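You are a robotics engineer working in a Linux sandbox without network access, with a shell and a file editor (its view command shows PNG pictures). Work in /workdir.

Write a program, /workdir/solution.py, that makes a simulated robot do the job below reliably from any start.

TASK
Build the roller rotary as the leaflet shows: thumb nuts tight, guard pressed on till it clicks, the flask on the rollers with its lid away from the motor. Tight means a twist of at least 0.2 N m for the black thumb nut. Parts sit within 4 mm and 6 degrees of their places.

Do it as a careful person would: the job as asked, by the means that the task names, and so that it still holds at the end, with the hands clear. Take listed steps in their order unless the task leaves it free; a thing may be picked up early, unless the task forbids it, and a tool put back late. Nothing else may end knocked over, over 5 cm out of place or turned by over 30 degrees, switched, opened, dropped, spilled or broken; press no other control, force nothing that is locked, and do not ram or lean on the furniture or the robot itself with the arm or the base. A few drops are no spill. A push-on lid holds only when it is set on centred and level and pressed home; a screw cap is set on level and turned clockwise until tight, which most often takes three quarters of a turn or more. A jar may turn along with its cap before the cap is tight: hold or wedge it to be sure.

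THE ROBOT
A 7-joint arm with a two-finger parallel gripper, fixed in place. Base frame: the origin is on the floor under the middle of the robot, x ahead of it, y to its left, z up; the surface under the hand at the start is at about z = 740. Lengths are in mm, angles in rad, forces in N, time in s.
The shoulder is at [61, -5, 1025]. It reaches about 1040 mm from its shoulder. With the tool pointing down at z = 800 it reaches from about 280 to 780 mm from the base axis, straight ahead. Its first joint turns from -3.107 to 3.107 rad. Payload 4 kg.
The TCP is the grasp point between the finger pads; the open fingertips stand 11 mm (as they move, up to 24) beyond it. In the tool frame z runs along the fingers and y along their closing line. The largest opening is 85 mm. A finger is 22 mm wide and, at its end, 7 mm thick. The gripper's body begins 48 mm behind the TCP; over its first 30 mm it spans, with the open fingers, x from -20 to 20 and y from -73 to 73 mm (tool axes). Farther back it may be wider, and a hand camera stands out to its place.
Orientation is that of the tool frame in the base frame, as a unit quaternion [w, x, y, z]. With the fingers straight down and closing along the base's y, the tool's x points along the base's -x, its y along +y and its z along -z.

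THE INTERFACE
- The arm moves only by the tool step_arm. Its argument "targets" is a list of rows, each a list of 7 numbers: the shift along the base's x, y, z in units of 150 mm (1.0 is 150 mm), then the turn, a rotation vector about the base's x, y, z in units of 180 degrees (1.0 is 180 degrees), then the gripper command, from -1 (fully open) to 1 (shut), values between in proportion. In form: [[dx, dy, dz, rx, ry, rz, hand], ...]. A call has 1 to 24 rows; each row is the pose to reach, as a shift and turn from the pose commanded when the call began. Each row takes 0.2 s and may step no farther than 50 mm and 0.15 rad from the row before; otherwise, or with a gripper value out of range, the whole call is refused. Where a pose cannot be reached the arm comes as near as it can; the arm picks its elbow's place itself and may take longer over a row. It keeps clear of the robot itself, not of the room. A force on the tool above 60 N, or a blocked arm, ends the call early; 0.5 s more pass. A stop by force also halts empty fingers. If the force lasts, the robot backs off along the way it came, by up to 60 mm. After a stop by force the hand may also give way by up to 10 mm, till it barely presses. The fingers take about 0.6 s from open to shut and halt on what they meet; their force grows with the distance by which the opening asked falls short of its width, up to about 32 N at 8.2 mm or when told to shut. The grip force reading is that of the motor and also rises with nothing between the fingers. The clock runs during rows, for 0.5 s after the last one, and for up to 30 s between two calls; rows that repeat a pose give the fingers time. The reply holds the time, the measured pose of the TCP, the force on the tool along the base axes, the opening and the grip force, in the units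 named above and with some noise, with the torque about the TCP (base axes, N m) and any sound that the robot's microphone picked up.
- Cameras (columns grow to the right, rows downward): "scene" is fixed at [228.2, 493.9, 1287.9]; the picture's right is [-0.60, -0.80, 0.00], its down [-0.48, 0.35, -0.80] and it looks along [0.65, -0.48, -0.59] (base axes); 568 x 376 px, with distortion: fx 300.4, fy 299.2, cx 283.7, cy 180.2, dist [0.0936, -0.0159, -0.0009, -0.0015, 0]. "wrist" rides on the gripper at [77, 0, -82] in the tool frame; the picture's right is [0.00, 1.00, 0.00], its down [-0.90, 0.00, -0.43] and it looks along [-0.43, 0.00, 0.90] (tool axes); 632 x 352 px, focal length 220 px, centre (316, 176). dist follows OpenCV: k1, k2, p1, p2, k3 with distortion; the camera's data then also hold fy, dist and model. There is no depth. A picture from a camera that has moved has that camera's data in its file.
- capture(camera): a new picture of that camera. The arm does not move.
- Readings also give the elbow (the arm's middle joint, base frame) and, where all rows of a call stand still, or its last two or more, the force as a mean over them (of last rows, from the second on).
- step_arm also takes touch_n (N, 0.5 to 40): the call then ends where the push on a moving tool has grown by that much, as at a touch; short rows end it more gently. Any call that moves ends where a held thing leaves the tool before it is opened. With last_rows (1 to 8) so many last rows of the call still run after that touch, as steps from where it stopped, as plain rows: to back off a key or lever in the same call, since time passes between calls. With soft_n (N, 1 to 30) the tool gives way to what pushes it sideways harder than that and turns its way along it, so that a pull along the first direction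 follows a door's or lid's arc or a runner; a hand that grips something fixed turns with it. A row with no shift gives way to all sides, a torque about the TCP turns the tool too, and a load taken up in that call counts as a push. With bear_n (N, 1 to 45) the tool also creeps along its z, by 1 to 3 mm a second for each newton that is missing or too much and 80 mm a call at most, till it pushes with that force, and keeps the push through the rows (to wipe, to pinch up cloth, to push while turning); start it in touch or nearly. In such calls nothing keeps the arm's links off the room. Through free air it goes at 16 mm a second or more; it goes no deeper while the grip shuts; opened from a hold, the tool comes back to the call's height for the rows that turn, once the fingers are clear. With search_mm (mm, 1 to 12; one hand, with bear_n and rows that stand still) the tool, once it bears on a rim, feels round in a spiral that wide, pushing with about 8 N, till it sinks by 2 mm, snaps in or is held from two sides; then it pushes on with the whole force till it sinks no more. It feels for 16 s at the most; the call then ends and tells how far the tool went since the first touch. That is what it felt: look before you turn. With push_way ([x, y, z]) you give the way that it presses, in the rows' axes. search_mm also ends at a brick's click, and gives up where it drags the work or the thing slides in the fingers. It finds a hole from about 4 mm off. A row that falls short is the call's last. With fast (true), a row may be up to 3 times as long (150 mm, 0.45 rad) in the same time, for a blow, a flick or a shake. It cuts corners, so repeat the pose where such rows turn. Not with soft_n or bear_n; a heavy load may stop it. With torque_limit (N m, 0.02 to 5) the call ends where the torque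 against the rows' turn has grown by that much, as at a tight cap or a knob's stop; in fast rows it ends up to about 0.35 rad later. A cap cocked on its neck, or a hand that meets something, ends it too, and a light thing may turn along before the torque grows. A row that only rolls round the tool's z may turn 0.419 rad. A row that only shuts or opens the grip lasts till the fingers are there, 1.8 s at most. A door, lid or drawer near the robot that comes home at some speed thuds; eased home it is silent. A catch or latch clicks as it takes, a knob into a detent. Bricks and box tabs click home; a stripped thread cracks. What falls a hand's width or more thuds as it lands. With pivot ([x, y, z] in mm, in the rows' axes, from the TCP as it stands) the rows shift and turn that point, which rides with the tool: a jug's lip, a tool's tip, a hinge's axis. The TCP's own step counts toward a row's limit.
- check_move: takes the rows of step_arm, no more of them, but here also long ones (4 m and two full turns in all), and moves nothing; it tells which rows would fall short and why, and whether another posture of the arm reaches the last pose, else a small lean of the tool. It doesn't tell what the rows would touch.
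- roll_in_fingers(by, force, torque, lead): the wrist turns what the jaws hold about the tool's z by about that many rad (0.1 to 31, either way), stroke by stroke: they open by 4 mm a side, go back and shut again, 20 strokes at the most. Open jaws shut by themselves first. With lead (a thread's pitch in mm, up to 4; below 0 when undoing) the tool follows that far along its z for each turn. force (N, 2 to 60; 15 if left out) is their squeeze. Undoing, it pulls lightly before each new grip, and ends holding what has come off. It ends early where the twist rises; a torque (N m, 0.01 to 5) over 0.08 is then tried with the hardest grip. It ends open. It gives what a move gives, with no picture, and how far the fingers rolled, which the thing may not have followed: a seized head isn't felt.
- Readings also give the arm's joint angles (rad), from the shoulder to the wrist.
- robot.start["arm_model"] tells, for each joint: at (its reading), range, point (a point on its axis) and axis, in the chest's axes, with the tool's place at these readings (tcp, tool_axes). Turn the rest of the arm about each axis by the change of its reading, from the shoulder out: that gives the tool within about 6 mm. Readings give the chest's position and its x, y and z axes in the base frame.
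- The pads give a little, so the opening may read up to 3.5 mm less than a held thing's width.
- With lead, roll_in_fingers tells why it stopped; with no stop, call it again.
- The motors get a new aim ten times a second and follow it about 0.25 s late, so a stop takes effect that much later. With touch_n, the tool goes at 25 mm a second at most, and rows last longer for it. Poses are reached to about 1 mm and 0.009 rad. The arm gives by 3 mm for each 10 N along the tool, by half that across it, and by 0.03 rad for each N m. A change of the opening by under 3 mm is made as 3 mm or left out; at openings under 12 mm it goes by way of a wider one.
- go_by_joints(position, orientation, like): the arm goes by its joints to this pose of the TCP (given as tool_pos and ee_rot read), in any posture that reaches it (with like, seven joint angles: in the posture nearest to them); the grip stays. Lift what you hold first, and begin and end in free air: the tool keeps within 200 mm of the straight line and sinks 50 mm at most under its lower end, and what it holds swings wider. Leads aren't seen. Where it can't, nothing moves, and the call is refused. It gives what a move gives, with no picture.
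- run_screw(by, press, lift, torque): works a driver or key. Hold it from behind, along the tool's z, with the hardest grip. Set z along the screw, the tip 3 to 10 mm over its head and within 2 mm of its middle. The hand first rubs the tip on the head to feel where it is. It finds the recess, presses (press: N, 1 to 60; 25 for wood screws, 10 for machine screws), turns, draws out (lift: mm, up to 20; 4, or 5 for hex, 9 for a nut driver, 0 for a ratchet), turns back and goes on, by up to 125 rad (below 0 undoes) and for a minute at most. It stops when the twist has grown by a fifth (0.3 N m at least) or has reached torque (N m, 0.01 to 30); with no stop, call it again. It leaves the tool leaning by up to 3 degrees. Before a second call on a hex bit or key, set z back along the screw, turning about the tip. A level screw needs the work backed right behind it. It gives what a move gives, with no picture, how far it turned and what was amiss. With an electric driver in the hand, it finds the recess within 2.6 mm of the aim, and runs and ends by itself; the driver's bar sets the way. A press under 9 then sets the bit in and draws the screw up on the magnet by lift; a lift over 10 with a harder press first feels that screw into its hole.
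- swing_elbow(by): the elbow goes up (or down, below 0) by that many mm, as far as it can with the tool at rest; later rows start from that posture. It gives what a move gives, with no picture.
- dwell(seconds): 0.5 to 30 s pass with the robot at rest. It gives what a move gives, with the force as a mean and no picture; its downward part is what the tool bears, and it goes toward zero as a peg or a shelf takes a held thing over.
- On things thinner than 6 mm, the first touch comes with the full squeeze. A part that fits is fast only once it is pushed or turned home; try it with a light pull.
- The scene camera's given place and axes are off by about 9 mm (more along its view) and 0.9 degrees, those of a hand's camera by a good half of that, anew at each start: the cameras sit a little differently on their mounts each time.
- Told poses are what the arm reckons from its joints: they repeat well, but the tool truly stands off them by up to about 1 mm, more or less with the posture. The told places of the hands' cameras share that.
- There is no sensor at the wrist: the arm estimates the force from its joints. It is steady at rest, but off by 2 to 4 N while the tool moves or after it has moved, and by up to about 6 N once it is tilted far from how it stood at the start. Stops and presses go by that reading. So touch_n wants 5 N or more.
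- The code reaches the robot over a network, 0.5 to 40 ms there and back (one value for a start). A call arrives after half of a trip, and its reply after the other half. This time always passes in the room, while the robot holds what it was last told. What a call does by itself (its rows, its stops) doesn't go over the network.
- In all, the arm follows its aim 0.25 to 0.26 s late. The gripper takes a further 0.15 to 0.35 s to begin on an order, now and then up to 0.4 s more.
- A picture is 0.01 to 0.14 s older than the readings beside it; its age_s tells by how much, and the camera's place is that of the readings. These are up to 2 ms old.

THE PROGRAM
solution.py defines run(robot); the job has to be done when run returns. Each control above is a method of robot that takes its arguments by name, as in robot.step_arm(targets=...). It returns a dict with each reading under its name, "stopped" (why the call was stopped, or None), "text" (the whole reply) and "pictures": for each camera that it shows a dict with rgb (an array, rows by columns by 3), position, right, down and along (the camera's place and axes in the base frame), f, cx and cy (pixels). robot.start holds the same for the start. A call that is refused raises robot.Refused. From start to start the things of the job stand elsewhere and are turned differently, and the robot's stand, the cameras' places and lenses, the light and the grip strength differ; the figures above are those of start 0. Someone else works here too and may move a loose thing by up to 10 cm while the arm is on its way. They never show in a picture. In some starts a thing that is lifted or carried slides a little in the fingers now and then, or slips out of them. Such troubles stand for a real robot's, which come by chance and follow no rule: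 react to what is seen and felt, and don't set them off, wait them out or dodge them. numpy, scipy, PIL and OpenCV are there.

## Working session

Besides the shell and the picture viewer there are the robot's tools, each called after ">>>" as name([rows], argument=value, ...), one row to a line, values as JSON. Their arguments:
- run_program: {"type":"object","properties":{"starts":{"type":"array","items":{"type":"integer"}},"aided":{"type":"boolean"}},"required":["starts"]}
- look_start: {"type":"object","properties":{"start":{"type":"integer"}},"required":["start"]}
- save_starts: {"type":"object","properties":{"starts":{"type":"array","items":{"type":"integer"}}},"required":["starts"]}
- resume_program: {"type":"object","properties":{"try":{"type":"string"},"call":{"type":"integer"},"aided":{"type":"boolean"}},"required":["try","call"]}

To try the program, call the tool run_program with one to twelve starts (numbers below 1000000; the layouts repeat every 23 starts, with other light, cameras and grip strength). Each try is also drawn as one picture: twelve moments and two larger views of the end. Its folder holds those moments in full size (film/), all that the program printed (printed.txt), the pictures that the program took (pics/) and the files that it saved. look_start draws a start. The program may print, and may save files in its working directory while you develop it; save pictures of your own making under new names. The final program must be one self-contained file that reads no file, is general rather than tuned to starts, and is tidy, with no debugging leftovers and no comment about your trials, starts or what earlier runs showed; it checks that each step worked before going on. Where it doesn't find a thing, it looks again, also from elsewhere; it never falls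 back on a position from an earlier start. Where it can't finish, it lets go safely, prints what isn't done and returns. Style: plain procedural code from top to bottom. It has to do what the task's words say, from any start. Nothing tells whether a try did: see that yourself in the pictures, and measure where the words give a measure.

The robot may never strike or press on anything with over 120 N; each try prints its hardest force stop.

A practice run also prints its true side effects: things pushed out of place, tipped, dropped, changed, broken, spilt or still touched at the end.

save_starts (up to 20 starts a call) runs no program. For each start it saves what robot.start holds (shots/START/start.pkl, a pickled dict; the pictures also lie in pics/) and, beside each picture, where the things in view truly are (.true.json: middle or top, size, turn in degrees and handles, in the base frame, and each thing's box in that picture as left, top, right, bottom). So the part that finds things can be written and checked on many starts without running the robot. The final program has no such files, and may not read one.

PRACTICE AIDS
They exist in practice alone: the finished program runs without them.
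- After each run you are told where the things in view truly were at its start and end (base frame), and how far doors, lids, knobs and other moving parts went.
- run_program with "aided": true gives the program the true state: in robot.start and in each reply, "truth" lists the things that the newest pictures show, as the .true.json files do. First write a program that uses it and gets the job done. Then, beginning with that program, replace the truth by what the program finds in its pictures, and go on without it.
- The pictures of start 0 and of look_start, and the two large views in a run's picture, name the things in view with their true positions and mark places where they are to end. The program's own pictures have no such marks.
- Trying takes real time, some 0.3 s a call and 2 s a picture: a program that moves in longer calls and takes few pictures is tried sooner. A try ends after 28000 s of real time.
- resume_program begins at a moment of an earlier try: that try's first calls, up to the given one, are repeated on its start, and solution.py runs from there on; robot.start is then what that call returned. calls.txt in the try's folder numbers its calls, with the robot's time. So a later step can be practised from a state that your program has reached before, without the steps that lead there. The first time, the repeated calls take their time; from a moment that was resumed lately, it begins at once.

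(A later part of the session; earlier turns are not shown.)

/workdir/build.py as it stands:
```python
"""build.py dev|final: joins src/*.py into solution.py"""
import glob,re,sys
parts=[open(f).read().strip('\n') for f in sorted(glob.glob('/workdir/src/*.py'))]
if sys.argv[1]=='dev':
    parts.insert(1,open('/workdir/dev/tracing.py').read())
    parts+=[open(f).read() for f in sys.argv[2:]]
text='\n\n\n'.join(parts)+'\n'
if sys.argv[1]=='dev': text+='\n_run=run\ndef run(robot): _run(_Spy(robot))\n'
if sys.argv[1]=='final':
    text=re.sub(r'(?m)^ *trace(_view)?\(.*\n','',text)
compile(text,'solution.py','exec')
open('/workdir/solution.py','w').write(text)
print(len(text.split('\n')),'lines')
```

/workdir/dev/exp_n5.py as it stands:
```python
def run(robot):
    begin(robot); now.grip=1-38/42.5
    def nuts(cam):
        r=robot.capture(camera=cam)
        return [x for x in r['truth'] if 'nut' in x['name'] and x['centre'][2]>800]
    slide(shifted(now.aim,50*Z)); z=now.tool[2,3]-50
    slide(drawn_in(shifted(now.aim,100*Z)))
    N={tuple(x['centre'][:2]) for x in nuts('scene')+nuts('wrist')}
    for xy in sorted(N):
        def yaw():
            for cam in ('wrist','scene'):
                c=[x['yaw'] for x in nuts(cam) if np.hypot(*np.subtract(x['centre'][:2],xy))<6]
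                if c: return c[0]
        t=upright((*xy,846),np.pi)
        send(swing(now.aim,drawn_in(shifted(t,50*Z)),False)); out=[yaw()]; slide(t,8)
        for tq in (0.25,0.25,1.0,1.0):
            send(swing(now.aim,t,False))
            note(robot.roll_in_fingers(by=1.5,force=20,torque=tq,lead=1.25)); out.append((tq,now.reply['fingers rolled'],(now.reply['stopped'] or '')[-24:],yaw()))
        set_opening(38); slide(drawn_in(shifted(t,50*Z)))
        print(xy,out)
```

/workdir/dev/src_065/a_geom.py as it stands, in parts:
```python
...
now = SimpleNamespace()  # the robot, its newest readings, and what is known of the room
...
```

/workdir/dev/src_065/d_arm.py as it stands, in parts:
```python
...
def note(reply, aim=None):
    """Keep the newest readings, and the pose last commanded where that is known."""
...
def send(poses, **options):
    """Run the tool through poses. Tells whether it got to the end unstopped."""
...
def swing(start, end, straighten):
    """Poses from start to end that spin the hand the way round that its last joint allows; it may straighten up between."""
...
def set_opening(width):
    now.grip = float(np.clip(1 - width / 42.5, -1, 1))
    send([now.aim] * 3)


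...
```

>>> run_program(starts=[282,283,284,285,286,287,288,289,290,291,292,293])

```text
start 282: the program ran to its end; ended at 1296 s after 368 calls; force stops 0; side effects: none; picture: runs/065_start282/film.png
truly, at the start (base frame, mm): rotary base middle [641.0, -55.0, 780.0], turned 73.0 degrees; drive motor middle [424.0, -200.0, 761.0], turned 77.0 degrees; bearing block middle [456.0, -32.0, 765.0], turned -169.0 degrees; keeper bar middle [647.0, -308.0, 745.0], turned -69.0 degrees; bearing block middle [674.0, -491.0, 765.0], turned -174.0 degrees; keeper bar middle [732.0, -392.0, 745.0], turned 56.0 degrees; blue roller middle [623.0, 151.0, 755.0], turned 176.0 degrees; blue roller middle [478.0, 308.0, 755.0], turned 88.0 degrees; steel flask middle [788.0, 176.0, 767.0], turned 12.0 degrees; black thumb nut middle [365.0, -7.0, 750.0], turned 111.0 degrees; black thumb nut middle [385.0, 61.0, 750.0], turned -148.0 degrees; black thumb nut middle [336.0, -367.0, 750.0], turned -82.0 degrees; black thumb nut middle [527.0, -266.0, 750.0], turned 179.0 degrees; wheel guard middle [542.0, -434.0, 751.0], turned -5.0 degrees
truly, at the end (base frame, mm): rotary base middle [641.0, -56.0, 780.0], turned 73.0 degrees; drive motor middle [613.0, -148.0, 773.0], turned 73.0 degrees; bearing block middle [628.0, -100.0, 777.0], turned 163.0 degrees; keeper bar middle [627.0, -101.0, 807.0], turned -17.0 degrees; bearing block middle [677.0, 56.0, 777.0], turned 163.0 degrees; keeper bar middle [676.0, 56.0, 807.0], turned -17.0 degrees; blue roller middle [669.0, -38.0, 793.0], turned 73.0 degrees; blue roller middle [629.0, -26.0, 793.0], turned 73.0 degrees; steel flask middle [652.0, -24.0, 826.0], turned 73.0 degrees; black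 thumb nut middle [717.0, 43.0, 822.0], turned 88.0 degrees; black thumb nut middle [668.0, -113.0, 822.0], turned 155.0 degrees; black thumb nut middle [635.0, 69.0, 822.0], turned -31.0 degrees; black thumb nut middle [586.0, -88.0, 822.0], turned -176.0 degrees; wheel guard middle [619.0, -126.0, 785.0], turned 73.0 degrees; rotary leaflet middle [862.0, -66.0, 873.0], turned -92.0 degrees; roller rest middle [725.0, 273.0, 749.0], turned -77.0 degrees
truly, parts that move: brown gift box lid flap turns from 90 (shut) to 0 (open) degrees: 0 at the start, 0 to 0 on the way, 0 at the end; brown gift box left lid wing turns from 90 (shut) to 0 (open) degrees: 0 at the start, 0 to 0 on the way, 0 at the end; brown gift box lid turns from 90 (shut) to 0 (open) degrees: 0 at the start, 0 to 0 on the way, 0 at the end
The rotary is built.

start 283: the program ran to its end; ended at 1311 s after 375 calls; force stops 0; side effects: none; picture: runs/065_start283/film.png
truly, at the start (base frame, mm): rotary base middle [661.0, 130.0, 780.0], turned -88.0 degrees; drive motor middle [526.0, -75.0, 761.0], turned -72.0 degrees; bearing block middle [666.0, -78.0, 765.0], turned -1.0 degrees; keeper bar middle [793.0, -174.0, 745.0], turned 2.0 degrees; bearing block middle [691.0, -134.0, 765.0], turned 1.0 degrees; keeper bar middle [727.0, -256.0, 745.0], turned 138.0 degrees; blue roller middle [433.0, 289.0, 755.0], turned 112.0 degrees; blue roller middle [664.0, 402.0, 765.0], turned -94.0 degrees; steel flask middle [793.0, 477.0, 767.0], turned 141.0 degrees; black thumb nut middle [761.0, -32.0, 750.0], turned -46.0 degrees; black thumb nut middle [647.0, -178.0, 750.0], turned 155.0 degrees; black thumb nut middle [586.0, -191.0, 750.0], turned -12.0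 degrees; black thumb nut middle [536.0, 85.0, 750.0], turned 63.0 degrees; wheel guard middle [550.0, -322.0, 751.0], turned 126.0 degrees
truly, at the end (base frame, mm): rotary base middle [661.0, 130.0, 780.0], turned -88.0 degrees; drive motor middle [657.0, 227.0, 773.0], turned -88.0 degrees; bearing block middle [659.0, 177.0, 777.0], turned 2.0 degrees; keeper bar middle [659.0, 177.0, 807.0], turned 2.0 degrees; bearing block middle [666.0, 13.0, 777.0], turned 2.0 degrees; keeper bar middle [665.0, 13.0, 807.0], turned -178.0 degrees; blue roller middle [641.0, 106.0, 793.0], turned -88.0 degrees; blue roller middle [683.0, 105.0, 793.0], turned -88.0 degrees; steel flask middle [663.0, 93.0, 826.0], turned -88.0 degrees; black thumb nut middle [702.0, 178.0, 822.0], turned -34.0 degrees; black thumb nut middle [622.0, 11.0, 822.0], turned 147.0 degrees; black thumb nut middle [708.0, 14.0, 822.0], turned -21.0 degrees; black thumb nut middle [616.0, 175.0, 822.0], turned 43.0 degrees; wheel guard middle [658.0, 204.0, 785.0], turned -88.0 degrees; rotary leaflet middle [906.0, 181.0, 873.0], turned -94.0 degrees; roller rest middle [670.0, 400.0, 749.0], turned -94.0 degrees
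truly, parts that move: brown gift box left lid wing turns from 90 (shut) to 0 (open) degrees: 0 at the start, 0 to 0 on the way, 0 at the end; brown gift box lid flap turns from 90 (shut) to 0 (open) degrees: 0 at the start, 0 to 0 on the way, 0 at the end
Trouble with a bearing block on its studs: the block did not come up (stopped in row 5: the held thing left the tool; the commanded pose is now the measured one).
Trouble with the flask on the rollers: the flask is not where it was.
The rotary is built.

start 284: the program ran to its end; ended at 1312 s after 370 calls; force stops 0; side effects: none; picture: runs/065_start284/film.png
truly, at the start (base frame, mm): rotary base middle [695.0, 19.0, 780.0], turned -95.0 degrees; drive motor middle [546.0, 112.0, 761.0], turned -52.0 degrees; bearing block middle [495.0, -97.0, 765.0], turned 86.0 degrees; keeper bar middle [723.0, -429.0, 745.0], turned -155.0 degrees; bearing block middle [406.0, -164.0, 765.0], turned 73.0 degrees; keeper bar middle [549.0, -235.0, 745.0], turned -63.0 degrees; blue roller middle [588.0, 304.0, 765.0], turned -95.0 degrees; blue roller middle [649.0, 299.0, 765.0], turned -95.0 degrees; steel flask middle [721.0, 287.0, 780.0], turned -95.0 degrees; black thumb nut middle [479.0, 40.0, 750.0], turned 28.0 degrees; black thumb nut middle [725.0, -211.0, 750.0], turned 122.0 degrees; black thumb nut middle [506.0, 222.0, 750.0], turned 98.0 degrees; black thumb nut middle [636.0, -185.0, 750.0], turned 179.0 degrees; wheel guard middle [554.0, -403.0, 751.0], turned 154.0 degrees; brown gift box left lid wing middle [572.0, -659.0, 741.0], turned to 0.0 degrees (shut 90.0, open 0.0)
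truly, at the end (base frame, mm): rotary base middle [695.0, 19.0, 780.0], turned -95.0 degrees; drive motor middle [704.0, 115.0, 773.0], turned -95.0 degrees; bearing block middle [700.0, 66.0, 777.0], turned 175.0 degrees; keeper bar middle [685.0, -97.0, 807.0], turned 175.0 degrees; bearing block middle [685.0, -97.0, 777.0], turned 175.0 degrees; keeper bar middle [699.0, 65.0, 807.0], turned -5.0 degrees; blue roller middle [714.0, -9.0, 793.0], turned -95.0 degrees; blue roller middle [673.0, -5.0, 793.0], turned -95.0 degrees; steel flask middle [693.0, -18.0, 826.0], turned -95.0 degrees; black thumb nut middle [742.0, 62.0, 822.0], turned 16.0 degrees; black thumb nut middle [642.0, -94.0, 822.0], turned 111.0 degrees; black thumb nut middle [728.0, -101.0, 822.0], turned 40.0 degrees; black thumb nut middle [657.0, 69.0, 822.0], turned -177.0 degrees; wheel guard middle [702.0, 93.0, 785.0], turned -95.0 degrees; rotary leaflet middle [911.0, 86.0, 873.0], turned -92.0 degrees; roller rest middle [654.0, 297.0, 749.0], turned -95.0 degrees
truly, parts that move: brown gift box left lid wing turns from 90 (shut) to 0 (open) degrees: 0 at the start, 0 to 0 on the way, 0 at the end; brown gift box lid flap turns from 90 (shut) to 0 (open) degrees: 0 at the start, 0 to 0 on the way, 0 at the end
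Trouble with a thumb nut tight: the nut is not where it was.
The rotary is built.

start 285: the program ran to its end; ended at 1432 s after 413 calls; force stops 0; side effects: none; picture: runs/065_start285/film.png
truly, at the start (base frame, mm): rotary base middle [564.0, 47.0, 780.0], turned -89.0 degrees; drive motor middle [543.0, -161.0, 761.0], turned -1.0 degrees; bearing block middle [685.0, -137.0, 765.0], turned -127.0 degrees; keeper bar middle [646.0, -233.0, 745.0], turned 6.0 degrees; bearing block middle [381.0, -172.0, 765.0], turned -96.0 degrees; keeper bar middle [673.0, -318.0, 745.0], turned -51.0 degrees; blue roller middle [354.0, 334.0, 755.0], turned -57.0 degrees; blue roller middle [607.0, 378.0, 765.0], turned -99.0 degrees; steel flask middle [688.0, 273.0, 767.0], turned 131.0 degrees; black thumb nut middle [688.0, 149.0, 750.0], turned -68.0 degrees; black thumb nut middle [403.0, -75.0, 750.0], turned -127.0 degrees; black thumb nut middle [736.0, 71.0, 750.0], turned 82.0 degrees; black thumb nut middle [430.0, 110.0, 750.0], turned -85.0 degrees; wheel guard middle [506.0, -308.0, 751.0], turned 81.0 degrees
truly, at the end (base frame, mm): rotary base middle [564.0, 47.0, 780.0], turned -89.0 degrees; drive motor middle [563.0, 144.0, 773.0], turned -89.0 degrees; bearing block middle [564.0, 94.0, 777.0], turned -179.0 degrees; keeper bar middle [563.0, 94.0, 807.0], turned 0.0 degrees; bearing block middle [567.0, -70.0, 777.0], turned 1.0 degrees; keeper bar middle [566.0, -70.0, 807.0], turned 1.0 degrees; blue roller middle [586.0, 21.0, 793.0], turned -89.0 degrees; blue roller middle [545.0, 21.0, 793.0], turned -89.0 degrees; steel flask middle [565.0, 10.0, 826.0], turned -89.0 degrees; black thumb nut middle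 [523.0, -71.0, 822.0], turned -115.0 degrees; black thumb nut middle [521.0, 93.0, 822.0], turned -106.0 degrees; black thumb nut middle [609.0, -69.0, 822.0], turned 14.0 degrees; black thumb nut middle [607.0, 95.0, 822.0], turned -106.0 degrees; wheel guard middle [563.0, 121.0, 785.0], turned -89.0 degrees; rotary leaflet middle [873.0, 68.0, 873.0], turned -90.0 degrees; roller rest middle [612.0, 376.0, 749.0], turned -99.0 degrees
truly, parts that move: brown gift box lid flap turns from 90 (shut) to 0 (open) degrees: 0 at the start, 0 to 0 on the way, 0 at the end; brown gift box left lid wing turns from 90 (shut) to 0 (open) degrees: 0 at the start, 0 to 0 on the way, 0 at the end; brown gift box lid turns from 90 (shut) to 0 (open) degrees: 0 at the start, 0 to 0 on the way, 0 at the end
Trouble with the guard clicked on: the arm was stopped on its way (stopped in row 7: the held thing left the tool; the commanded pose is now the measured one).
The rotary is built.

start 286: the program ran to its end; ended at 1380 s after 370 calls; force stops 0; side effects: none; picture: runs/065_start286/film.png
truly, at the start (base frame, mm): rotary base middle [711.0, 12.0, 780.0], turned 77.0 degrees; drive motor middle [538.0, 150.0, 761.0], turned 99.0 degrees; bearing block middle [453.0, -37.0, 765.0], turned 165.0 degrees; keeper bar middle [563.0, -281.0, 745.0], turned 54.0 degrees; bearing block middle [537.0, -187.0, 765.0], turned 6.0 degrees; keeper bar middle [682.0, -394.0, 745.0], turned 71.0 degrees; blue roller middle [602.0, 393.0, 765.0], turned -116.0 degrees; blue roller middle [658.0, 365.0, 765.0], turned -116.0 degrees; steel flask middle [753.0, 392.0, 775.0], turned -130.0 degrees; black thumb nut middle [519.0, -95.0, 750.0], turned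 178.0 degrees; black thumb nut middle [403.0, 221.0, 750.0], turned -109.0 degrees; black thumb nut middle [575.0, 78.0, 750.0], turned 32.0 degrees; black thumb nut middle [678.0, -242.0, 750.0], turned -4.0 degrees; wheel guard middle [780.0, -347.0, 751.0], turned 8.0 degrees
truly, at the end (base frame, mm): rotary base middle [711.0, 12.0, 780.0], turned 77.0 degrees; drive motor middle [690.0, -83.0, 773.0], turned 78.0 degrees; bearing block middle [737.0, 126.0, 777.0], turned 168.0 degrees; keeper bar middle [701.0, -35.0, 807.0], turned -12.0 degrees; bearing block middle [701.0, -34.0, 777.0], turned -12.0 degrees; keeper bar middle [736.0, 126.0, 807.0], turned 168.0 degrees; blue roller middle [697.0, 41.0, 793.0], turned 77.0 degrees; blue roller middle [737.0, 31.0, 793.0], turned 78.0 degrees; steel flask middle [719.0, 45.0, 826.0], turned 78.0 degrees; black thumb nut middle [779.0, 116.0, 822.0], turned 169.0 degrees; black thumb nut middle [695.0, 135.0, 822.0], turned -149.0 degrees; black thumb nut middle [743.0, -44.0, 822.0], turned 1.0 degrees; black thumb nut middle [659.0, -25.0, 822.0], turned -14.0 degrees; wheel guard middle [695.0, -61.0, 785.0], turned 78.0 degrees; rotary leaflet middle [928.0, 52.0, 873.0], turned -90.0 degrees; roller rest middle [662.0, 361.0, 749.0], turned -116.0 degrees
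truly, parts that move: brown gift box left lid wing turns from 90 (shut) to 0 (open) degrees: 0 at the start, 0 to 0 on the way, 0 at the end; brown gift box lid flap turns from 90 (shut) to 0 (open) degrees: 0 at the start, 0 to 0 on the way, 0 at the end; brown gift box lid turns from 90 (shut) to 0 (open) degrees: 0 at the start, 0 to 0 on the way, 0 at the end
The rotary is built.

start 287: the program ran to its end; ended at 1287 s after 354 calls; force stops 0; side effects: none; picture: runs/065_start287/film.png
truly, at the start (base frame, mm): rotary base middle [615.0, -55.0, 780.0], turned -85.0 degrees; drive motor middle [451.0, -262.0, 761.0], turned -47.0 degrees; bearing block middle [701.0, -260.0, 765.0], turned 33.0 degrees; keeper bar middle [406.0, -376.0, 745.0], turned -9.0 degrees; bearing block middle [421.0, -171.0, 765.0], turned -168.0 degrees; keeper bar middle [571.0, -264.0, 745.0], turned 25.0 degrees; blue roller middle [532.0, 246.0, 765.0], turned -87.0 degrees; blue roller middle [594.0, 249.0, 765.0], turned -87.0 degrees; steel flask middle [746.0, 301.0, 767.0], turned -98.0 degrees; black thumb nut middle [727.0, -15.0, 750.0], turned 50.0 degrees; black thumb nut middle [374.0, 60.0, 750.0], turned 167.0 degrees; black thumb nut middle [400.0, 191.0, 750.0], turned -120.0 degrees; black thumb nut middle [521.0, -381.0, 750.0], turned -98.0 degrees; wheel guard middle [417.0, -38.0, 751.0], turned 101.0 degrees; roller rest middle [599.0, 248.0, 749.0], turned -87.0 degrees
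truly, at the end (base frame, mm): rotary base middle [615.0, -56.0, 780.0], turned -85.0 degrees; drive motor middle [606.0, 42.0, 773.0], turned -85.0 degrees; bearing block middle [626.0, -172.0, 777.0], turned 5.0 degrees; keeper bar middle [625.0, -172.0, 807.0], turned 5.0 degrees; bearing block middle [611.0, -8.0, 777.0], turned -175.0 degrees; keeper bar middle [611.0, -8.0, 807.0], turned 5.0 degrees; blue roller middle [639.0, -79.0, 793.0], turned -85.0 degrees; blue roller middle [597.0, -82.0, 793.0], turned -85.0 degrees; steel flask middle [619.0, -91.0, 826.0], turned -85.0 degrees; black thumb nut middle [568.0, -13.0, 822.0], turned 59.0 degrees; black thumb nut middle [654.0, -5.0, 822.0], turned 133.0 degrees; black thumb nut middle [583.0, -176.0, 822.0], turned 163.0 degrees; black thumb nut middle [668.0, -168.0, 822.0], turned -91.0 degrees; wheel guard middle [608.0, 18.0, 785.0], turned -85.0 degrees; rotary leaflet middle [867.0, -16.0, 873.0], turned -90.0 degrees; roller rest middle [600.0, 248.0, 749.0], turned -87.0 degrees
truly, parts that move: brown gift box lid flap turns from 90 (shut) to 0 (open) degrees: 0 at the start, 0 to 0 on the way, 0 at the end; brown gift box left lid wing turns from 90 (shut) to 0 (open) degrees: 0 at the start, 0 to 0 on the way, 0 at the end
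The rotary is built.

start 288: the program ran to its end; ended at 1314 s after 357 calls; force stops 0; side effects: none; picture: runs/065_start288/film.png
truly, at the start (base frame, mm): rotary base middle [654.0, 74.0, 780.0], turned -88.0 degrees; drive motor middle [551.0, -393.0, 761.0], turned -21.0 degrees; bearing block middle [545.0, -35.0, 765.0], turned 93.0 degrees; keeper bar middle [742.0, -130.0, 745.0], turned -171.0 degrees; bearing block middle [816.0, -192.0, 765.0], turned 13.0 degrees; keeper bar middle [611.0, -151.0, 745.0], turned -156.0 degrees; blue roller middle [479.0, 419.0, 755.0], turned -99.0 degrees; blue roller middle [679.0, 398.0, 765.0], turned -97.0 degrees; steel flask middle [769.0, 124.0, 767.0], turned 102.0 degrees; black thumb nut middle [518.0, 53.0, 750.0], turned 77.0 degrees; black thumb nut middle [783.0, 9.0, 750.0], turned 65.0 degrees; black thumb nut middle [470.0, 126.0, 750.0], turned -29.0 degrees; black thumb nut middle [434.0, -222.0, 750.0], turned -47.0 degrees; wheel guard middle [732.0, -284.0, 751.0], turned 176.0 degrees
truly, at the end (base frame, mm): rotary base middle [654.0, 74.0, 780.0], turned -88.0 degrees; drive motor middle [652.0, 171.0, 773.0], turned -88.0 degrees; bearing block middle [653.0, 121.0, 777.0], turned -179.0 degrees; keeper bar middle [652.0, 121.0, 807.0], turned -178.0 degrees; bearing block middle [658.0, -43.0, 777.0], turned 1.0 degrees; keeper bar middle [657.0, -43.0, 807.0], turned -178.0 degrees; blue roller middle [676.0, 50.0, 793.0], turned -88.0 degrees; blue roller middle [635.0, 49.0, 793.0], turned -88.0 degrees; steel flask middle [655.0, 39.0, 826.0], turned -88.0 degrees; black thumb nut middle [696.0, 122.0, 822.0], turned 68.0 degrees; black thumb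 nut middle [610.0, 120.0, 822.0], turned 97.0 degrees; black thumb nut middle [614.0, -44.0, 822.0], turned -61.0 degrees; black thumb nut middle [700.0, -42.0, 822.0], turned -37.0 degrees; wheel guard middle [652.0, 148.0, 785.0], turned -88.0 degrees; rotary leaflet middle [923.0, 58.0, 873.0], turned -91.0 degrees; roller rest middle [684.0, 396.0, 749.0], turned -97.0 degrees
truly, parts that move: brown gift box lid flap turns from 90 (shut) to 0 (open) degrees: 0 at the start, 0 to 0 on the way, 0 at the end; brown gift box left lid wing turns from 90 (shut) to 0 (open) degrees: 0 at the start, 0 to 0 on the way, 0 at the end
The rotary is built.

start 289: the program ran to its end; ended at 1317 s after 371 calls; force stops 0; side effects: none; picture: runs/065_start289/film.png
truly, at the start (base frame, mm): rotary base middle [606.0, 127.0, 780.0], turned -105.0 degrees; drive motor middle [721.0, -250.0, 761.0], turned 82.0 degrees; bearing block middle [538.0, -299.0, 765.0], turned 23.0 degrees; keeper bar middle [598.0, -227.0, 745.0], turned -1.0 degrees; bearing block middle [669.0, -113.0, 765.0], turned -47.0 degrees; keeper bar middle [355.0, -188.0, 745.0], turned 157.0 degrees; blue roller middle [559.0, 420.0, 765.0], turned -90.0 degrees; blue roller middle [348.0, 199.0, 755.0], turned 90.0 degrees; steel flask middle [821.0, 449.0, 767.0], turned -102.0 degrees; black thumb nut middle [627.0, 526.0, 750.0], turned 134.0 degrees; black thumb nut middle [467.0, -180.0, 750.0], turned 104.0 degrees; black thumb nut middle [486.0, -107.0, 750.0], turned -78.0 degrees; black thumb nut middle [407.0, 159.0, 750.0], turned 87.0 degrees; wheel guard middle [367.0, -81.0, 751.0], turned 46.0 degrees; roller rest middle [628.0, 418.0, 749.0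], turned -90.0 degrees
truly, at the end (base frame, mm): rotary base middle [606.0, 127.0, 780.0], turned -105.0 degrees; drive motor middle [632.0, 220.0, 773.0], turned -105.0 degrees; bearing block middle [576.0, 15.0, 777.0], turned -16.0 degrees; keeper bar middle [618.0, 173.0, 807.0], turned -16.0 degrees; bearing block middle [619.0, 172.0, 777.0], turned -16.0 degrees; keeper bar middle [575.0, 14.0, 807.0], turned 164.0 degrees; blue roller middle [620.0, 96.0, 793.0], turned -106.0 degrees; blue roller middle [579.0, 108.0, 793.0], turned -106.0 degrees; steel flask middle [597.0, 93.0, 826.0], turned -106.0 degrees; black thumb nut middle [534.0, 26.0, 822.0], turned 67.0 degrees; black thumb nut middle [617.0, 3.0, 822.0], turned 114.0 degrees; black thumb nut middle [577.0, 184.0, 822.0], turned -73.0 degrees; black thumb nut middle [660.0, 161.0, 822.0], turned 44.0 degrees; wheel guard middle [626.0, 198.0, 785.0], turned -105.0 degrees; rotary leaflet middle [844.0, 139.0, 873.0], turned -88.0 degrees; roller rest middle [627.0, 418.0, 749.0], turned -90.0 degrees
truly, parts that move: brown gift box left lid wing turns from 90 (shut) to 0 (open) degrees: 0 at the start, 0 to 0 on the way, 0 at the end; brown gift box lid flap turns from 90 (shut) to 0 (open) degrees: 0 at the start, 0 to 0 on the way, 0 at the end; brown gift box lid turns from 90 (shut) to 0 (open) degrees: 0 at the start, 0 to 0 on the way, 0 at the end
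The rotary is built.

start 290: the program ran to its end; ended at 1307 s after 367 calls; force stops 0; side effects: none; picture: runs/065_start290/film.png
truly, at the start (base frame, mm): rotary base middle [708.0, 111.0, 780.0], turned -91.0 degrees; drive motor middle [516.0, -60.0, 761.0], turned 90.0 degrees; bearing block middle [556.0, 155.0, 765.0], turned -150.0 degrees; keeper bar middle [796.0, -202.0, 745.0], turned -179.0 degrees; bearing block middle [731.0, -121.0, 765.0], turned -15.0 degrees; keeper bar middle [520.0, -223.0, 745.0], turned -8.0 degrees; blue roller middle [557.0, 423.0, 765.0], turned -78.0 degrees; blue roller middle [617.0, 436.0, 765.0], turned -78.0 degrees; steel flask middle [753.0, 458.0, 767.0], turned 89.0 degrees; black thumb nut middle [552.0, 266.0, 750.0], turned -34.0 degrees; black thumb nut middle [807.0, 251.0, 750.0], turned 154.0 degrees; black thumb nut middle [606.0, 85.0, 750.0], turned 30.0 degrees; black thumb nut middle [581.0, -39.0, 750.0], turned -57.0 degrees; wheel guard middle [594.0, -131.0, 751.0], turned -136.0 degrees; roller rest middle [623.0, 435.0, 749.0], turned -78.0 degrees
truly, at the end (base frame, mm): rotary base middle [708.0, 111.0, 780.0], turned -91.0 degrees; drive motor middle [710.0, 207.0, 773.0], turned -91.0 degrees; bearing block middle [709.0, 158.0, 777.0], turned 179.0 degrees; keeper bar middle [708.0, 158.0, 807.0], turned 179.0 degrees; bearing block middle [705.0, -5.0, 777.0], turned -1.0 degrees; keeper bar middle [705.0, -7.0, 807.0], turned -1.0 degrees; blue roller middle [729.0, 84.0, 793.0], turned -91.0 degrees; blue roller middle [687.0, 87.0, 793.0], turned -91.0 degrees; steel flask middle [707.0, 74.0, 826.0], turned -91.0 degrees; black thumb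 nut middle [748.0, -7.0, 822.0], turned -87.0 degrees; black thumb nut middle [662.0, -5.0, 822.0], turned 114.0 degrees; black thumb nut middle [752.0, 157.0, 822.0], turned 7.0 degrees; black thumb nut middle [666.0, 159.0, 822.0], turned -33.0 degrees; wheel guard middle [710.0, 185.0, 785.0], turned -91.0 degrees; rotary leaflet middle [961.0, 198.0, 873.0], turned -84.0 degrees; roller rest middle [623.0, 435.0, 749.0], turned -78.0 degrees
truly, parts that move: brown gift box left lid wing turns from 90 (shut) to 0 (open) degrees: 0 at the start, 0 to 0 on the way, 0 at the end; brown gift box left back ear turns from 90 (shut) to 0 (open) degrees: 0 at the start, 0 to 0 on the way, 0 at the end; brown gift box lid flap turns from 90 (shut) to 0 (open) degrees: 0 at the start, 0 to 0 on the way, 0 at the end
The rotary is built.

start 291: the program ran to its end; ended at 1342 s after 365 calls; force stops 0; side effects: none; picture: runs/065_start291/film.png
truly, at the start (base frame, mm): rotary base middle [708.0, 160.0, 780.0], turned -90.0 degrees; drive motor middle [512.0, 13.0, 761.0], turned 54.0 degrees; bearing block middle [618.0, -92.0, 765.0], turned 73.0 degrees; keeper bar middle [707.0, -167.0, 745.0], turned -131.0 degrees; bearing block middle [659.0, -293.0, 765.0], turned -58.0 degrees; keeper bar middle [779.0, -59.0, 745.0], turned -42.0 degrees; blue roller middle [655.0, 464.0, 765.0], turned -88.0 degrees; blue roller middle [518.0, 506.0, 755.0], turned -96.0 degrees; steel flask middle [747.0, 349.0, 767.0], turned -170.0 degrees; black thumb nut middle [459.0, 200.0, 750.0], turned -122.0 degrees; black thumb nut middle [546.0, -73.0, 750.0], turned -101.0 degrees; black thumb nut middle [803.0, 278.0, 750.0], turned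 36.0 degrees; black thumb nut middle [546.0, 101.0, 750.0], turned -64.0 degrees; wheel guard middle [378.0, -21.0, 751.0], turned 83.0 degrees
truly, at the end (base frame, mm): rotary base middle [708.0, 160.0, 780.0], turned -90.0 degrees; drive motor middle [708.0, 257.0, 773.0], turned -90.0 degrees; bearing block middle [708.0, 207.0, 777.0], turned 0.0 degrees; keeper bar middle [707.0, 43.0, 807.0], turned 180.0 degrees; bearing block middle [707.0, 43.0, 777.0], turned 0.0 degrees; keeper bar middle [707.0, 207.0, 807.0], turned 0.0 degrees; blue roller middle [687.0, 136.0, 793.0], turned -90.0 degrees; blue roller middle [728.0, 135.0, 793.0], turned -90.0 degrees; steel flask middle [707.0, 124.0, 826.0], turned -90.0 degrees; black thumb nut middle [665.0, 43.0, 822.0], turned -172.0 degrees; black thumb nut middle [751.0, 43.0, 822.0], turned -107.0 degrees; black thumb nut middle [751.0, 207.0, 822.0], turned 11.0 degrees; black thumb nut middle [665.0, 207.0, 822.0], turned -82.0 degrees; wheel guard middle [708.0, 234.0, 785.0], turned -90.0 degrees; rotary leaflet middle [966.0, 144.0, 873.0], turned -94.0 degrees; roller rest middle [722.0, 465.0, 749.0], turned -88.0 degrees
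truly, parts that move: brown gift box left lid wing turns from 90 (shut) to 0 (open) degrees: 0 at the start, 0 to 0 on the way, 0 at the end; brown gift box left back ear turns from 90 (shut) to 0 (open) degrees: 0 at the start, 0 to 0 on the way, 0 at the end; brown gift box lid flap turns from 90 (shut) to 0 (open) degrees: 0 at the start, 0 to 0 on the way, 0 at the end
The rotary is built.

start 292: the program ran to its end; ended at 1572 s after 416 calls; force stops 0; side effects: none; picture: runs/065_start292/film.png
truly, at the start (base frame, mm): rotary base middle [608.0, 110.0, 780.0], turned -90.0 degrees; drive motor middle [718.0, -20.0, 761.0], turned -120.0 degrees; bearing block middle [544.0, -309.0, 765.0], turned 60.0 degrees; keeper bar middle [683.0, -168.0, 745.0], turned 146.0 degrees; bearing block middle [428.0, 9.0, 765.0], turned 61.0 degrees; keeper bar middle [401.0, -103.0, 745.0], turned 140.0 degrees; blue roller middle [545.0, 425.0, 765.0], turned -100.0 degrees; blue roller middle [606.0, 414.0, 765.0], turned -100.0 degrees; steel flask middle [448.0, 333.0, 767.0], turned 70.0 degrees; black thumb nut middle [717.0, 146.0, 750.0], turned -39.0 degrees; black thumb nut middle [550.0, -174.0, 750.0], turned 150.0 degrees; black thumb nut middle [502.0, 129.0, 750.0], turned 138.0 degrees; black thumb nut middle [504.0, -44.0, 750.0], turned 13.0 degrees; wheel guard middle [366.0, -227.0, 751.0], turned -173.0 degrees
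truly, at the end (base frame, mm): rotary base middle [608.0, 110.0, 780.0], turned -90.0 degrees; drive motor middle [609.0, 207.0, 773.0], turned -90.0 degrees; bearing block middle [608.0, -6.0, 777.0], turned 180.0 degrees; keeper bar middle [607.0, 157.0, 807.0], turned 180.0 degrees; bearing block middle [609.0, 157.0, 777.0], turned 0.0 degrees; keeper bar middle [607.0, -7.0, 807.0], turned 180.0 degrees; blue roller middle [630.0, 85.0, 793.0], turned -90.0 degrees; blue roller middle [588.0, 86.0, 793.0], turned -90.0 degrees; steel flask middle [609.0, 74.0, 826.0], turned -90.0 degrees; black thumb nut middle [565.0, -7.0, 822.0], turned -76.0 degrees; black thumb nut middle [651.0, -7.0, 822.0], turned 143.0 degrees; black thumb nut middle [651.0, 157.0, 822.0], turned 147.0 degrees; black thumb nut middle [565.0, 157.0, 822.0], turned 11.0 degrees; wheel guard middle [608.0, 184.0, 785.0], turned -90.0 degrees; rotary leaflet middle [871.0, 100.0, 873.0], turned -89.0 degrees; roller rest middle [612.0, 412.0, 749.0], turned -100.0 degrees
truly, parts that move: brown gift box left lid wing turns from 90 (shut) to 0 (open) degrees: 0 at the start, 0 to 0 on the way, 0 at the end; brown gift box lid flap turns from 90 (shut) to 0 (open) degrees: 0 at the start, 0 to 0 on the way, 0 at the end
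Trouble with a keeper bar on its studs: the bar is not where it was.
The rotary is built.

start 293: the program ran to its end; ended at 1331 s after 389 calls; force stops 0; side effects: none; picture: runs/065_start293/film.png
truly, at the start (base frame, mm): rotary base middle [648.0, 140.0, 780.0], turned 93.0 degrees; drive motor middle [539.0, -143.0, 761.0], turned -89.0 degrees; bearing block middle [632.0, -102.0, 765.0], turned -124.0 degrees; keeper bar middle [667.0, -209.0, 745.0], turned -1.0 degrees; bearing block middle [481.0, -346.0, 765.0], turned -170.0 degrees; keeper bar middle [621.0, -335.0, 745.0], turned -50.0 degrees; blue roller middle [583.0, 462.0, 765.0], turned -100.0 degrees; blue roller middle [644.0, 452.0, 765.0], turned -100.0 degrees; steel flask middle [775.0, 401.0, 770.0], turned 170.0 degrees; black thumb nut middle [363.0, 252.0, 750.0], turned 142.0 degrees; black thumb nut middle [527.0, 57.0, 750.0], turned 34.0 degrees; black thumb nut middle [474.0, 215.0, 750.0], turned 64.0 degrees; black thumb nut middle [491.0, 122.0, 750.0], turned -84.0 degrees; wheel guard middle [399.0, -238.0, 751.0], turned -52.0 degrees; rotary leaflet middle [864.0, 58.0, 873.0], turned -91.0 degrees
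truly, at the end (base frame, mm): rotary base middle [648.0, 140.0, 780.0], turned 93.0 degrees; drive motor middle [654.0, 43.0, 773.0], turned 93.0 degrees; bearing block middle [651.0, 93.0, 777.0], turned -177.0 degrees; keeper bar middle [650.0, 92.0, 807.0], turned 3.0 degrees; bearing block middle [642.0, 256.0, 777.0], turned -177.0 degrees; keeper bar middle [641.0, 257.0, 807.0], turned 3.0 degrees; blue roller middle [626.0, 164.0, 793.0], turned 93.0 degrees; blue roller middle [668.0, 166.0, 793.0], turned 93.0 degrees; steel flask middle [647.0, 173.0, 826.0], turned 94.0 degrees; black thumb nut middle [599.0, 254.0, 822.0], turned 91.0 degrees; black thumb nut middle [608.0, 90.0, 822.0], turned 13.0 degrees; black thumb nut middle [694.0, 95.0, 822.0], turned 21.0 degrees; black thumb nut middle [685.0, 259.0, 822.0], turned -111.0 degrees; wheel guard middle [652.0, 66.0, 785.0], turned 93.0 degrees; rotary leaflet middle [864.0, 58.0, 873.0], turned -91.0 degrees; roller rest middle [646.0, 451.0, 749.0], turned -100.0 degrees
truly, parts that move: brown gift box left lid wing turns from 90 (shut) to 0 (open) degrees: 0 at the start, 0 to 0 on the way, 0 at the end; brown gift box lid flap turns from 90 (shut) to 0 (open) degrees: 0 at the start, 0 to 0 on the way, 0 at the end; brown gift box lid turns from 90 (shut) to 0 (open) degrees: 0 at the start, 0 to 0 on the way, 0 at the end
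Trouble with the motor in its pocket: the motor did not come up (stopped in row 6: the held thing left the tool; the commanded pose is now the measured one).
Trouble with the motor in its pocket: the motor is not where it was.
Trouble with the flask on the rollers: the flask did not come up (stopped in row 6: the held thing left the tool; the commanded pose is now the measured one).
The rotary is built.
```

```bash
cd /workdir && python - <<'E'
import re
s=open('dev/chk.py').read()
D='''D={282:"641 -56 73;613 -148 73;628 -100 163;677 56 163;627 -101 -17;676 56 -17;669 -38 73;629 -26 73;652 -24 73;717 43;668 -113;635 69;586 -88;619 -126 73",
283:"661 130 -88;657 227 -88;659 177 2;666 13 2;659 177 2;665 13 -178;641 106 -88;683 105 -88;663 93 -88;702 178;622 11;708 14;616 175;658 204 -88",
284:"695 19 -95;704 115 -95;700 66 175;685 -97 175;685 -97 175;699 65 -5;714 -9 -95;673 -5 -95;693 -18 -95;742 62;642 -94;728 -101;657 69;702 93 -95",
285:"564 47 -89;563 144 -89;564 94 -179;567 -70 1;563 94 0;566 -70 1;586 21 -89;545 21 -89;565 10 -89;523 -71;521 93;609 -69;607 95;563 121 -89",
286:"711 12 77;690 -83 78;737 126 168;701 -34 -12;701 -35 -12;736 126 168;697 41 77;737 31 78;719 45 78;779 116;695 135;743 -44;659 -25;695 -61 78",
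287:"615 -56 -85;606 42 -85;626 -172 5;611 -8 -175;625 -172 5;611 -8 5;639 -79 -85;597 -82 -85;619 -91 -85;568 -13;654 -5;583 -176;668 -168;608 18 -85",
288:"654 74 -88;652 171 -88;653 121 -179;658 -43 1;652 121 -178;657 -43 -178;676 50 -88;635 49 -88;655 39 -88;696 122;610 120;614 -44;700 -42;652 148 -88",
289:"606 127 -105;632 220 -105;576 15 -16;619 172 -16;618 173 -16;575 14 164;620 96 -106;579 108 -106;597 93 -106;534 26;617 3;577 184;660 161;626 198 -105",
290:"708 111 -91;710 207 -91;709 158 179;705 -5 -1;708 158 179;705 -7 -1;729 84 -91;687 87 -91;707 74 -91;748 -7;662 -5;752 157;666 159;710 185 -91",
291:"708 160 -90;708 257 -90;708 207 0;707 43 0;707 43 180;707 207 0;687 136 -90;728 135 -90;707 124 -90;665 43;751 43;751 207;665 207;708 234 -90",
292:"608 110 -90;609 207 -90;608 -6 180;609 157 0;607 157 180;607 -7 180;630 85 -90;588 86 -90;609 74 -90;565 -7;651 -7;651 157;565 157;608 184 -90",
293:"648 140 93;654 43 93;651 93 -177;642 256 -177;650 92 3;641 257 3;626 164 93;668 166 93;647 173 94;599 254;608 90;694 95;685 259;652 66 93"}
'''
s=re.sub(r'D=\{.*?"\}\n',lambda m:D,s,flags=re.S)
open('dev/chk.py','w').write(s)
s=open('dev/exp_n5.py').read()
a=s.index("        for tq in"); b=s.index("        set_opening(38); slide")
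s=s[:a]+'''        for k in range(3):
            send(swing(now.aim,t,False))
            note(robot.roll_in_fingers(by=1.5,force=20,lead=1.25,**({'torque':1.0} if k==2 else {}))); out.append((now.reply['fingers rolled'],(now.reply['stopped'] or '')[-18:],yaw()))
'''+s[b:]
open('dev/exp_n5.py','w').write(s)
E
python dev/chk.py; python build.py dev dev/exp_n5.py; for s in 282 287; do grep roll_in runs/065_start$s/calls.txt | tail -1; done
```

```text
282 worst 1.9 mm block 0.0 deg
283 worst 2.7 mm roller 0.0 deg
284 worst 2.6 mm flask 0.0 deg
285 worst 2.2 mm flask 1.0 deg
286 worst 1.6 mm roller 1.0 deg
287 worst 1.9 mm roller 0.0 deg
288 worst 2.0 mm roller 1.0 deg
289 worst 1.3 mm motor 1.0 deg
290 worst 2.2 mm flask 0.0 deg
291 worst 2.0 mm roller 0.0 deg
292 worst 2.2 mm roller 0.0 deg
293 worst 1.9 mm flask 1.0 deg
1843 lines
277 1153.6 s roll_in_fingers
287 1180.5 s roll_in_fingers
```

View /workdir/runs/065_start293/film.png

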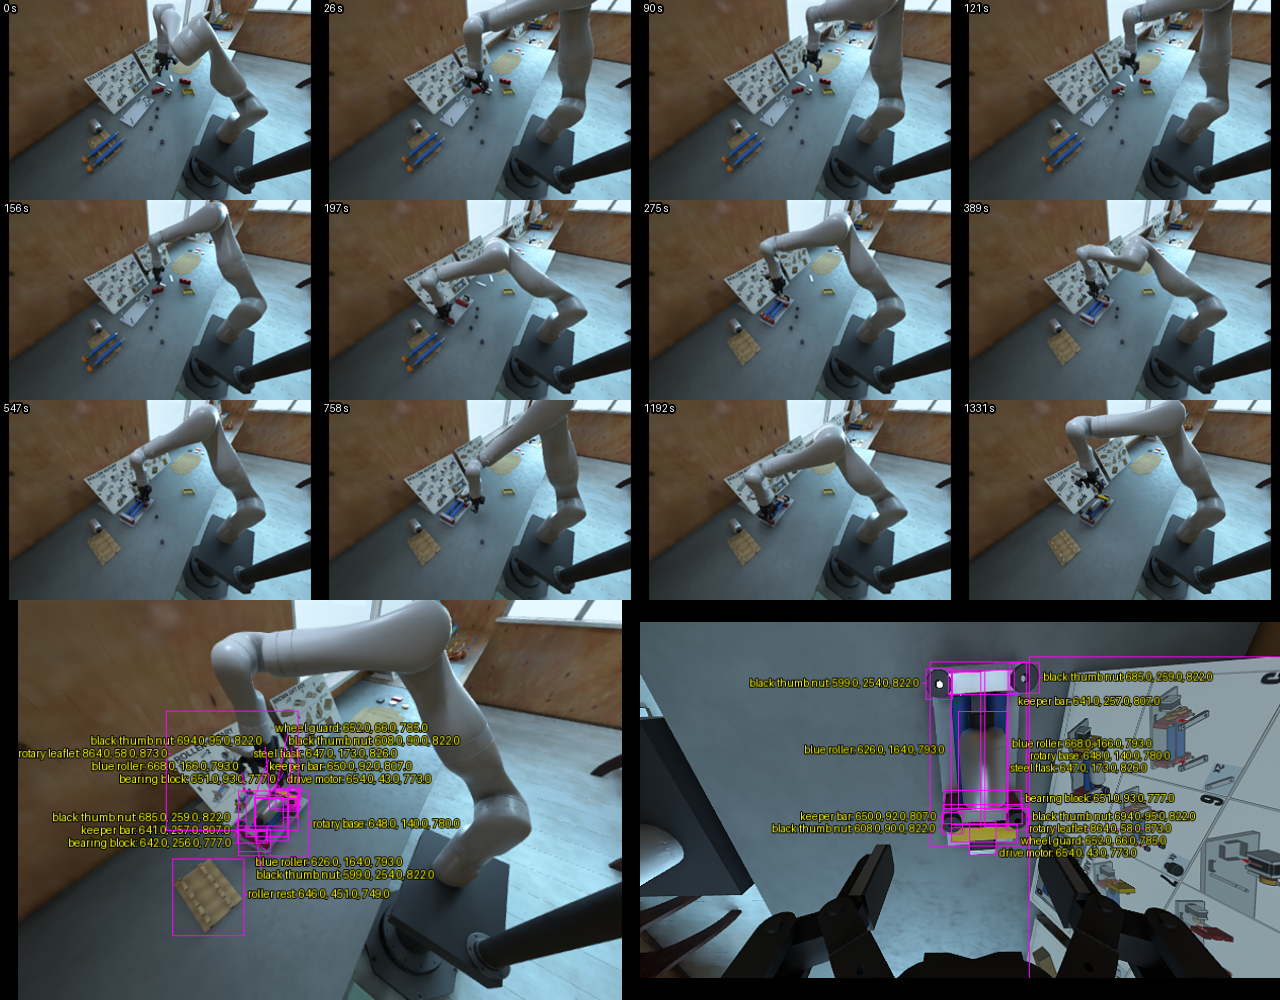

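>>> resume_program(try="065_start287", call=287, aided=true)

```text
start 287: the program ran to its end; ended at 1433 s after 60 calls; force stops 0; side effects: none; picture: runs/066_start287/film.png
truly, at the start (base frame, mm): rotary base middle [615.0, -55.0, 780.0], turned -85.0 degrees; drive motor middle [451.0, -262.0, 761.0], turned -47.0 degrees; bearing block middle [701.0, -260.0, 765.0], turned 33.0 degrees; keeper bar middle [406.0, -376.0, 745.0], turned -9.0 degrees; bearing block middle [421.0, -171.0, 765.0], turned -168.0 degrees; keeper bar middle [571.0, -264.0, 745.0], turned 25.0 degrees; blue roller middle [532.0, 246.0, 765.0], turned -87.0 degrees; blue roller middle [594.0, 249.0, 765.0], turned -87.0 degrees; steel flask middle [746.0, 301.0, 767.0], turned -98.0 degrees; black thumb nut middle [727.0, -15.0, 750.0], turned 50.0 degrees; black thumb nut middle [374.0, 60.0, 750.0], turned 167.0 degrees; black thumb nut middle [400.0, 191.0, 750.0], turned -120.0 degrees; black thumb nut middle [521.0, -381.0, 750.0], turned -98.0 degrees; wheel guard middle [417.0, -38.0, 751.0], turned 101.0 degrees; roller rest middle [599.0, 248.0, 749.0], turned -87.0 degrees
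truly, at the end (base frame, mm): rotary base middle [615.0, -56.0, 780.0], turned -85.0 degrees; drive motor middle [606.0, 42.0, 773.0], turned -85.0 degrees; bearing block middle [626.0, -172.0, 777.0], turned 5.0 degrees; keeper bar middle [625.0, -172.0, 807.0], turned 5.0 degrees; bearing block middle [611.0, -8.0, 777.0], turned -175.0 degrees; keeper bar middle [611.0, -8.0, 807.0], turned 5.0 degrees; blue roller middle [639.0, -78.0, 793.0], turned -85.0 degrees; blue roller middle [597.0, -82.0, 793.0], turned -85.0 degrees; steel flask middle [746.0, 301.0, 767.0], turned -98.0 degrees; black thumb nut middle [568.0, -13.0, 822.0], turned 56.0 degrees; black thumb nut middle [654.0, -5.0, 822.0], turned 128.0 degrees; black thumb nut middle [583.0, -176.0, 822.0], turned 157.0 degrees; black thumb nut middle [668.0, -168.0, 822.0], turned -92.0 degrees; wheel guard middle [417.0, -38.0, 751.0], turned 101.0 degrees; rotary leaflet middle [867.0, -16.0, 873.0], turned -90.0 degrees
truly, parts that move: brown gift box lid flap turns from 90 (shut) to 0 (open) degrees: 0 at the start, 0 to 0 on the way, 0 at the end; brown gift box left lid wing turns from 90 (shut) to 0 (open) degrees: 0 at the start, 0 to 0 on the way, 0 at the end
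(568.0, -13.0) [59.0, (1.501, '', 58.0), (1.501, '', 57.0), (1.501, '', 56.0)]
(583.0, -176.0) [163.0, (0.14, ' at about 0.65 N m', 159.0), (0.035, ' at about 0.72 N m', 157.0), (1.501, '', 156.0)]
(654.0, -5.0) [133.0, (0.017, ' at about 0.83 N m', 134.0), (0.14, ' at about 0.84 N m', 129.0), (1.501, '', 128.0)]
(668.0, -168.0) [-91.0, (0.401, ' at about 0.63 N m', -91.0), (0.384, ' at about 0.43 N m', -91.0), (1.501, '', -92.0)]
```

>>> resume_program(try="065_start282", call=277, aided=true)

```text
start 282: the program ran to its end; ended at 1384 s after 60 calls; force stops 0; side effects: none; picture: runs/067_start282/film.png
truly, at the start (base frame, mm): rotary base middle [641.0, -55.0, 780.0], turned 73.0 degrees; drive motor middle [424.0, -200.0, 761.0], turned 77.0 degrees; bearing block middle [456.0, -32.0, 765.0], turned -169.0 degrees; keeper bar middle [647.0, -308.0, 745.0], turned -69.0 degrees; bearing block middle [674.0, -491.0, 765.0], turned -174.0 degrees; keeper bar middle [732.0, -392.0, 745.0], turned 56.0 degrees; blue roller middle [623.0, 151.0, 755.0], turned 176.0 degrees; blue roller middle [478.0, 308.0, 755.0], turned 88.0 degrees; steel flask middle [788.0, 176.0, 767.0], turned 12.0 degrees; black thumb nut middle [365.0, -7.0, 750.0], turned 111.0 degrees; black thumb nut middle [385.0, 61.0, 750.0], turned -148.0 degrees; black thumb nut middle [336.0, -367.0, 750.0], turned -82.0 degrees; black thumb nut middle [527.0, -266.0, 750.0], turned 179.0 degrees; wheel guard middle [542.0, -434.0, 751.0], turned -5.0 degrees
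truly, at the end (base frame, mm): rotary base middle [641.0, -56.0, 780.0], turned 73.0 degrees; drive motor middle [613.0, -148.0, 773.0], turned 73.0 degrees; bearing block middle [628.0, -100.0, 777.0], turned 163.0 degrees; keeper bar middle [627.0, -101.0, 807.0], turned -17.0 degrees; bearing block middle [677.0, 56.0, 777.0], turned 163.0 degrees; keeper bar middle [676.0, 56.0, 807.0], turned -17.0 degrees; blue roller middle [669.0, -38.0, 793.0], turned 73.0 degrees; blue roller middle [629.0, -26.0, 793.0], turned 73.0 degrees; steel flask middle [788.0, 176.0, 767.0], turned 12.0 degrees; black thumb nut middle [717.0, 43.0, 822.0], turned 82.0 degrees; black thumb nut middle [668.0, -113.0, 822.0], turned 153.0 degrees; black thumb nut middle [635.0, 69.0, 822.0], turned -32.0 degrees; black thumb nut middle [586.0, -88.0, 822.0], turned 180.0 degrees; wheel guard middle [542.0, -434.0, 751.0], turned -5.0 degrees; rotary leaflet middle [862.0, -66.0, 873.0], turned -92.0 degrees; roller rest middle [725.0, 273.0, 749.0], turned -77.0 degrees
truly, parts that move: brown gift box lid flap turns from 90 (shut) to 0 (open) degrees: 0 at the start, 0 to 0 on the way, 0 at the end; brown gift box left lid wing turns from 90 (shut) to 0 (open) degrees: 0 at the start, 0 to 0 on the way, 0 at the end; brown gift box lid turns from 90 (shut) to 0 (open) degrees: 0 at the start, 0 to 0 on the way, 0 at the end
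(586.0, -88.0) [-176.0, (0.262, ' at about 0.42 N m', -178.0), (0.367, ' at about 0.62 N m', -179.0), (1.501, '', 180.0)]
(635.0, 69.0) [-31.0, (0.489, ' at about 0.80 N m', -32.0), (0.314, ' at about 0.67 N m', -32.0), (1.501, '', -33.0)]
(668.0, -113.0) [155.0, (0.035, ' at about 0.61 N m', 158.0), (0.14, ' at about 0.59 N m', 154.0), (1.501, '', 153.0)]
(717.0, 43.0) [88.0, (0.262, ' at about 0.54 N m', 90.0), (0.035, ' at about 0.57 N m', 102.0), (1.501, '', 82.0)]
```

```bash
cd /workdir && cp dev/final_065.py solution.py && cmp solution.py runs/065_start293/solution.py && echo restored
```

```text
restored
```

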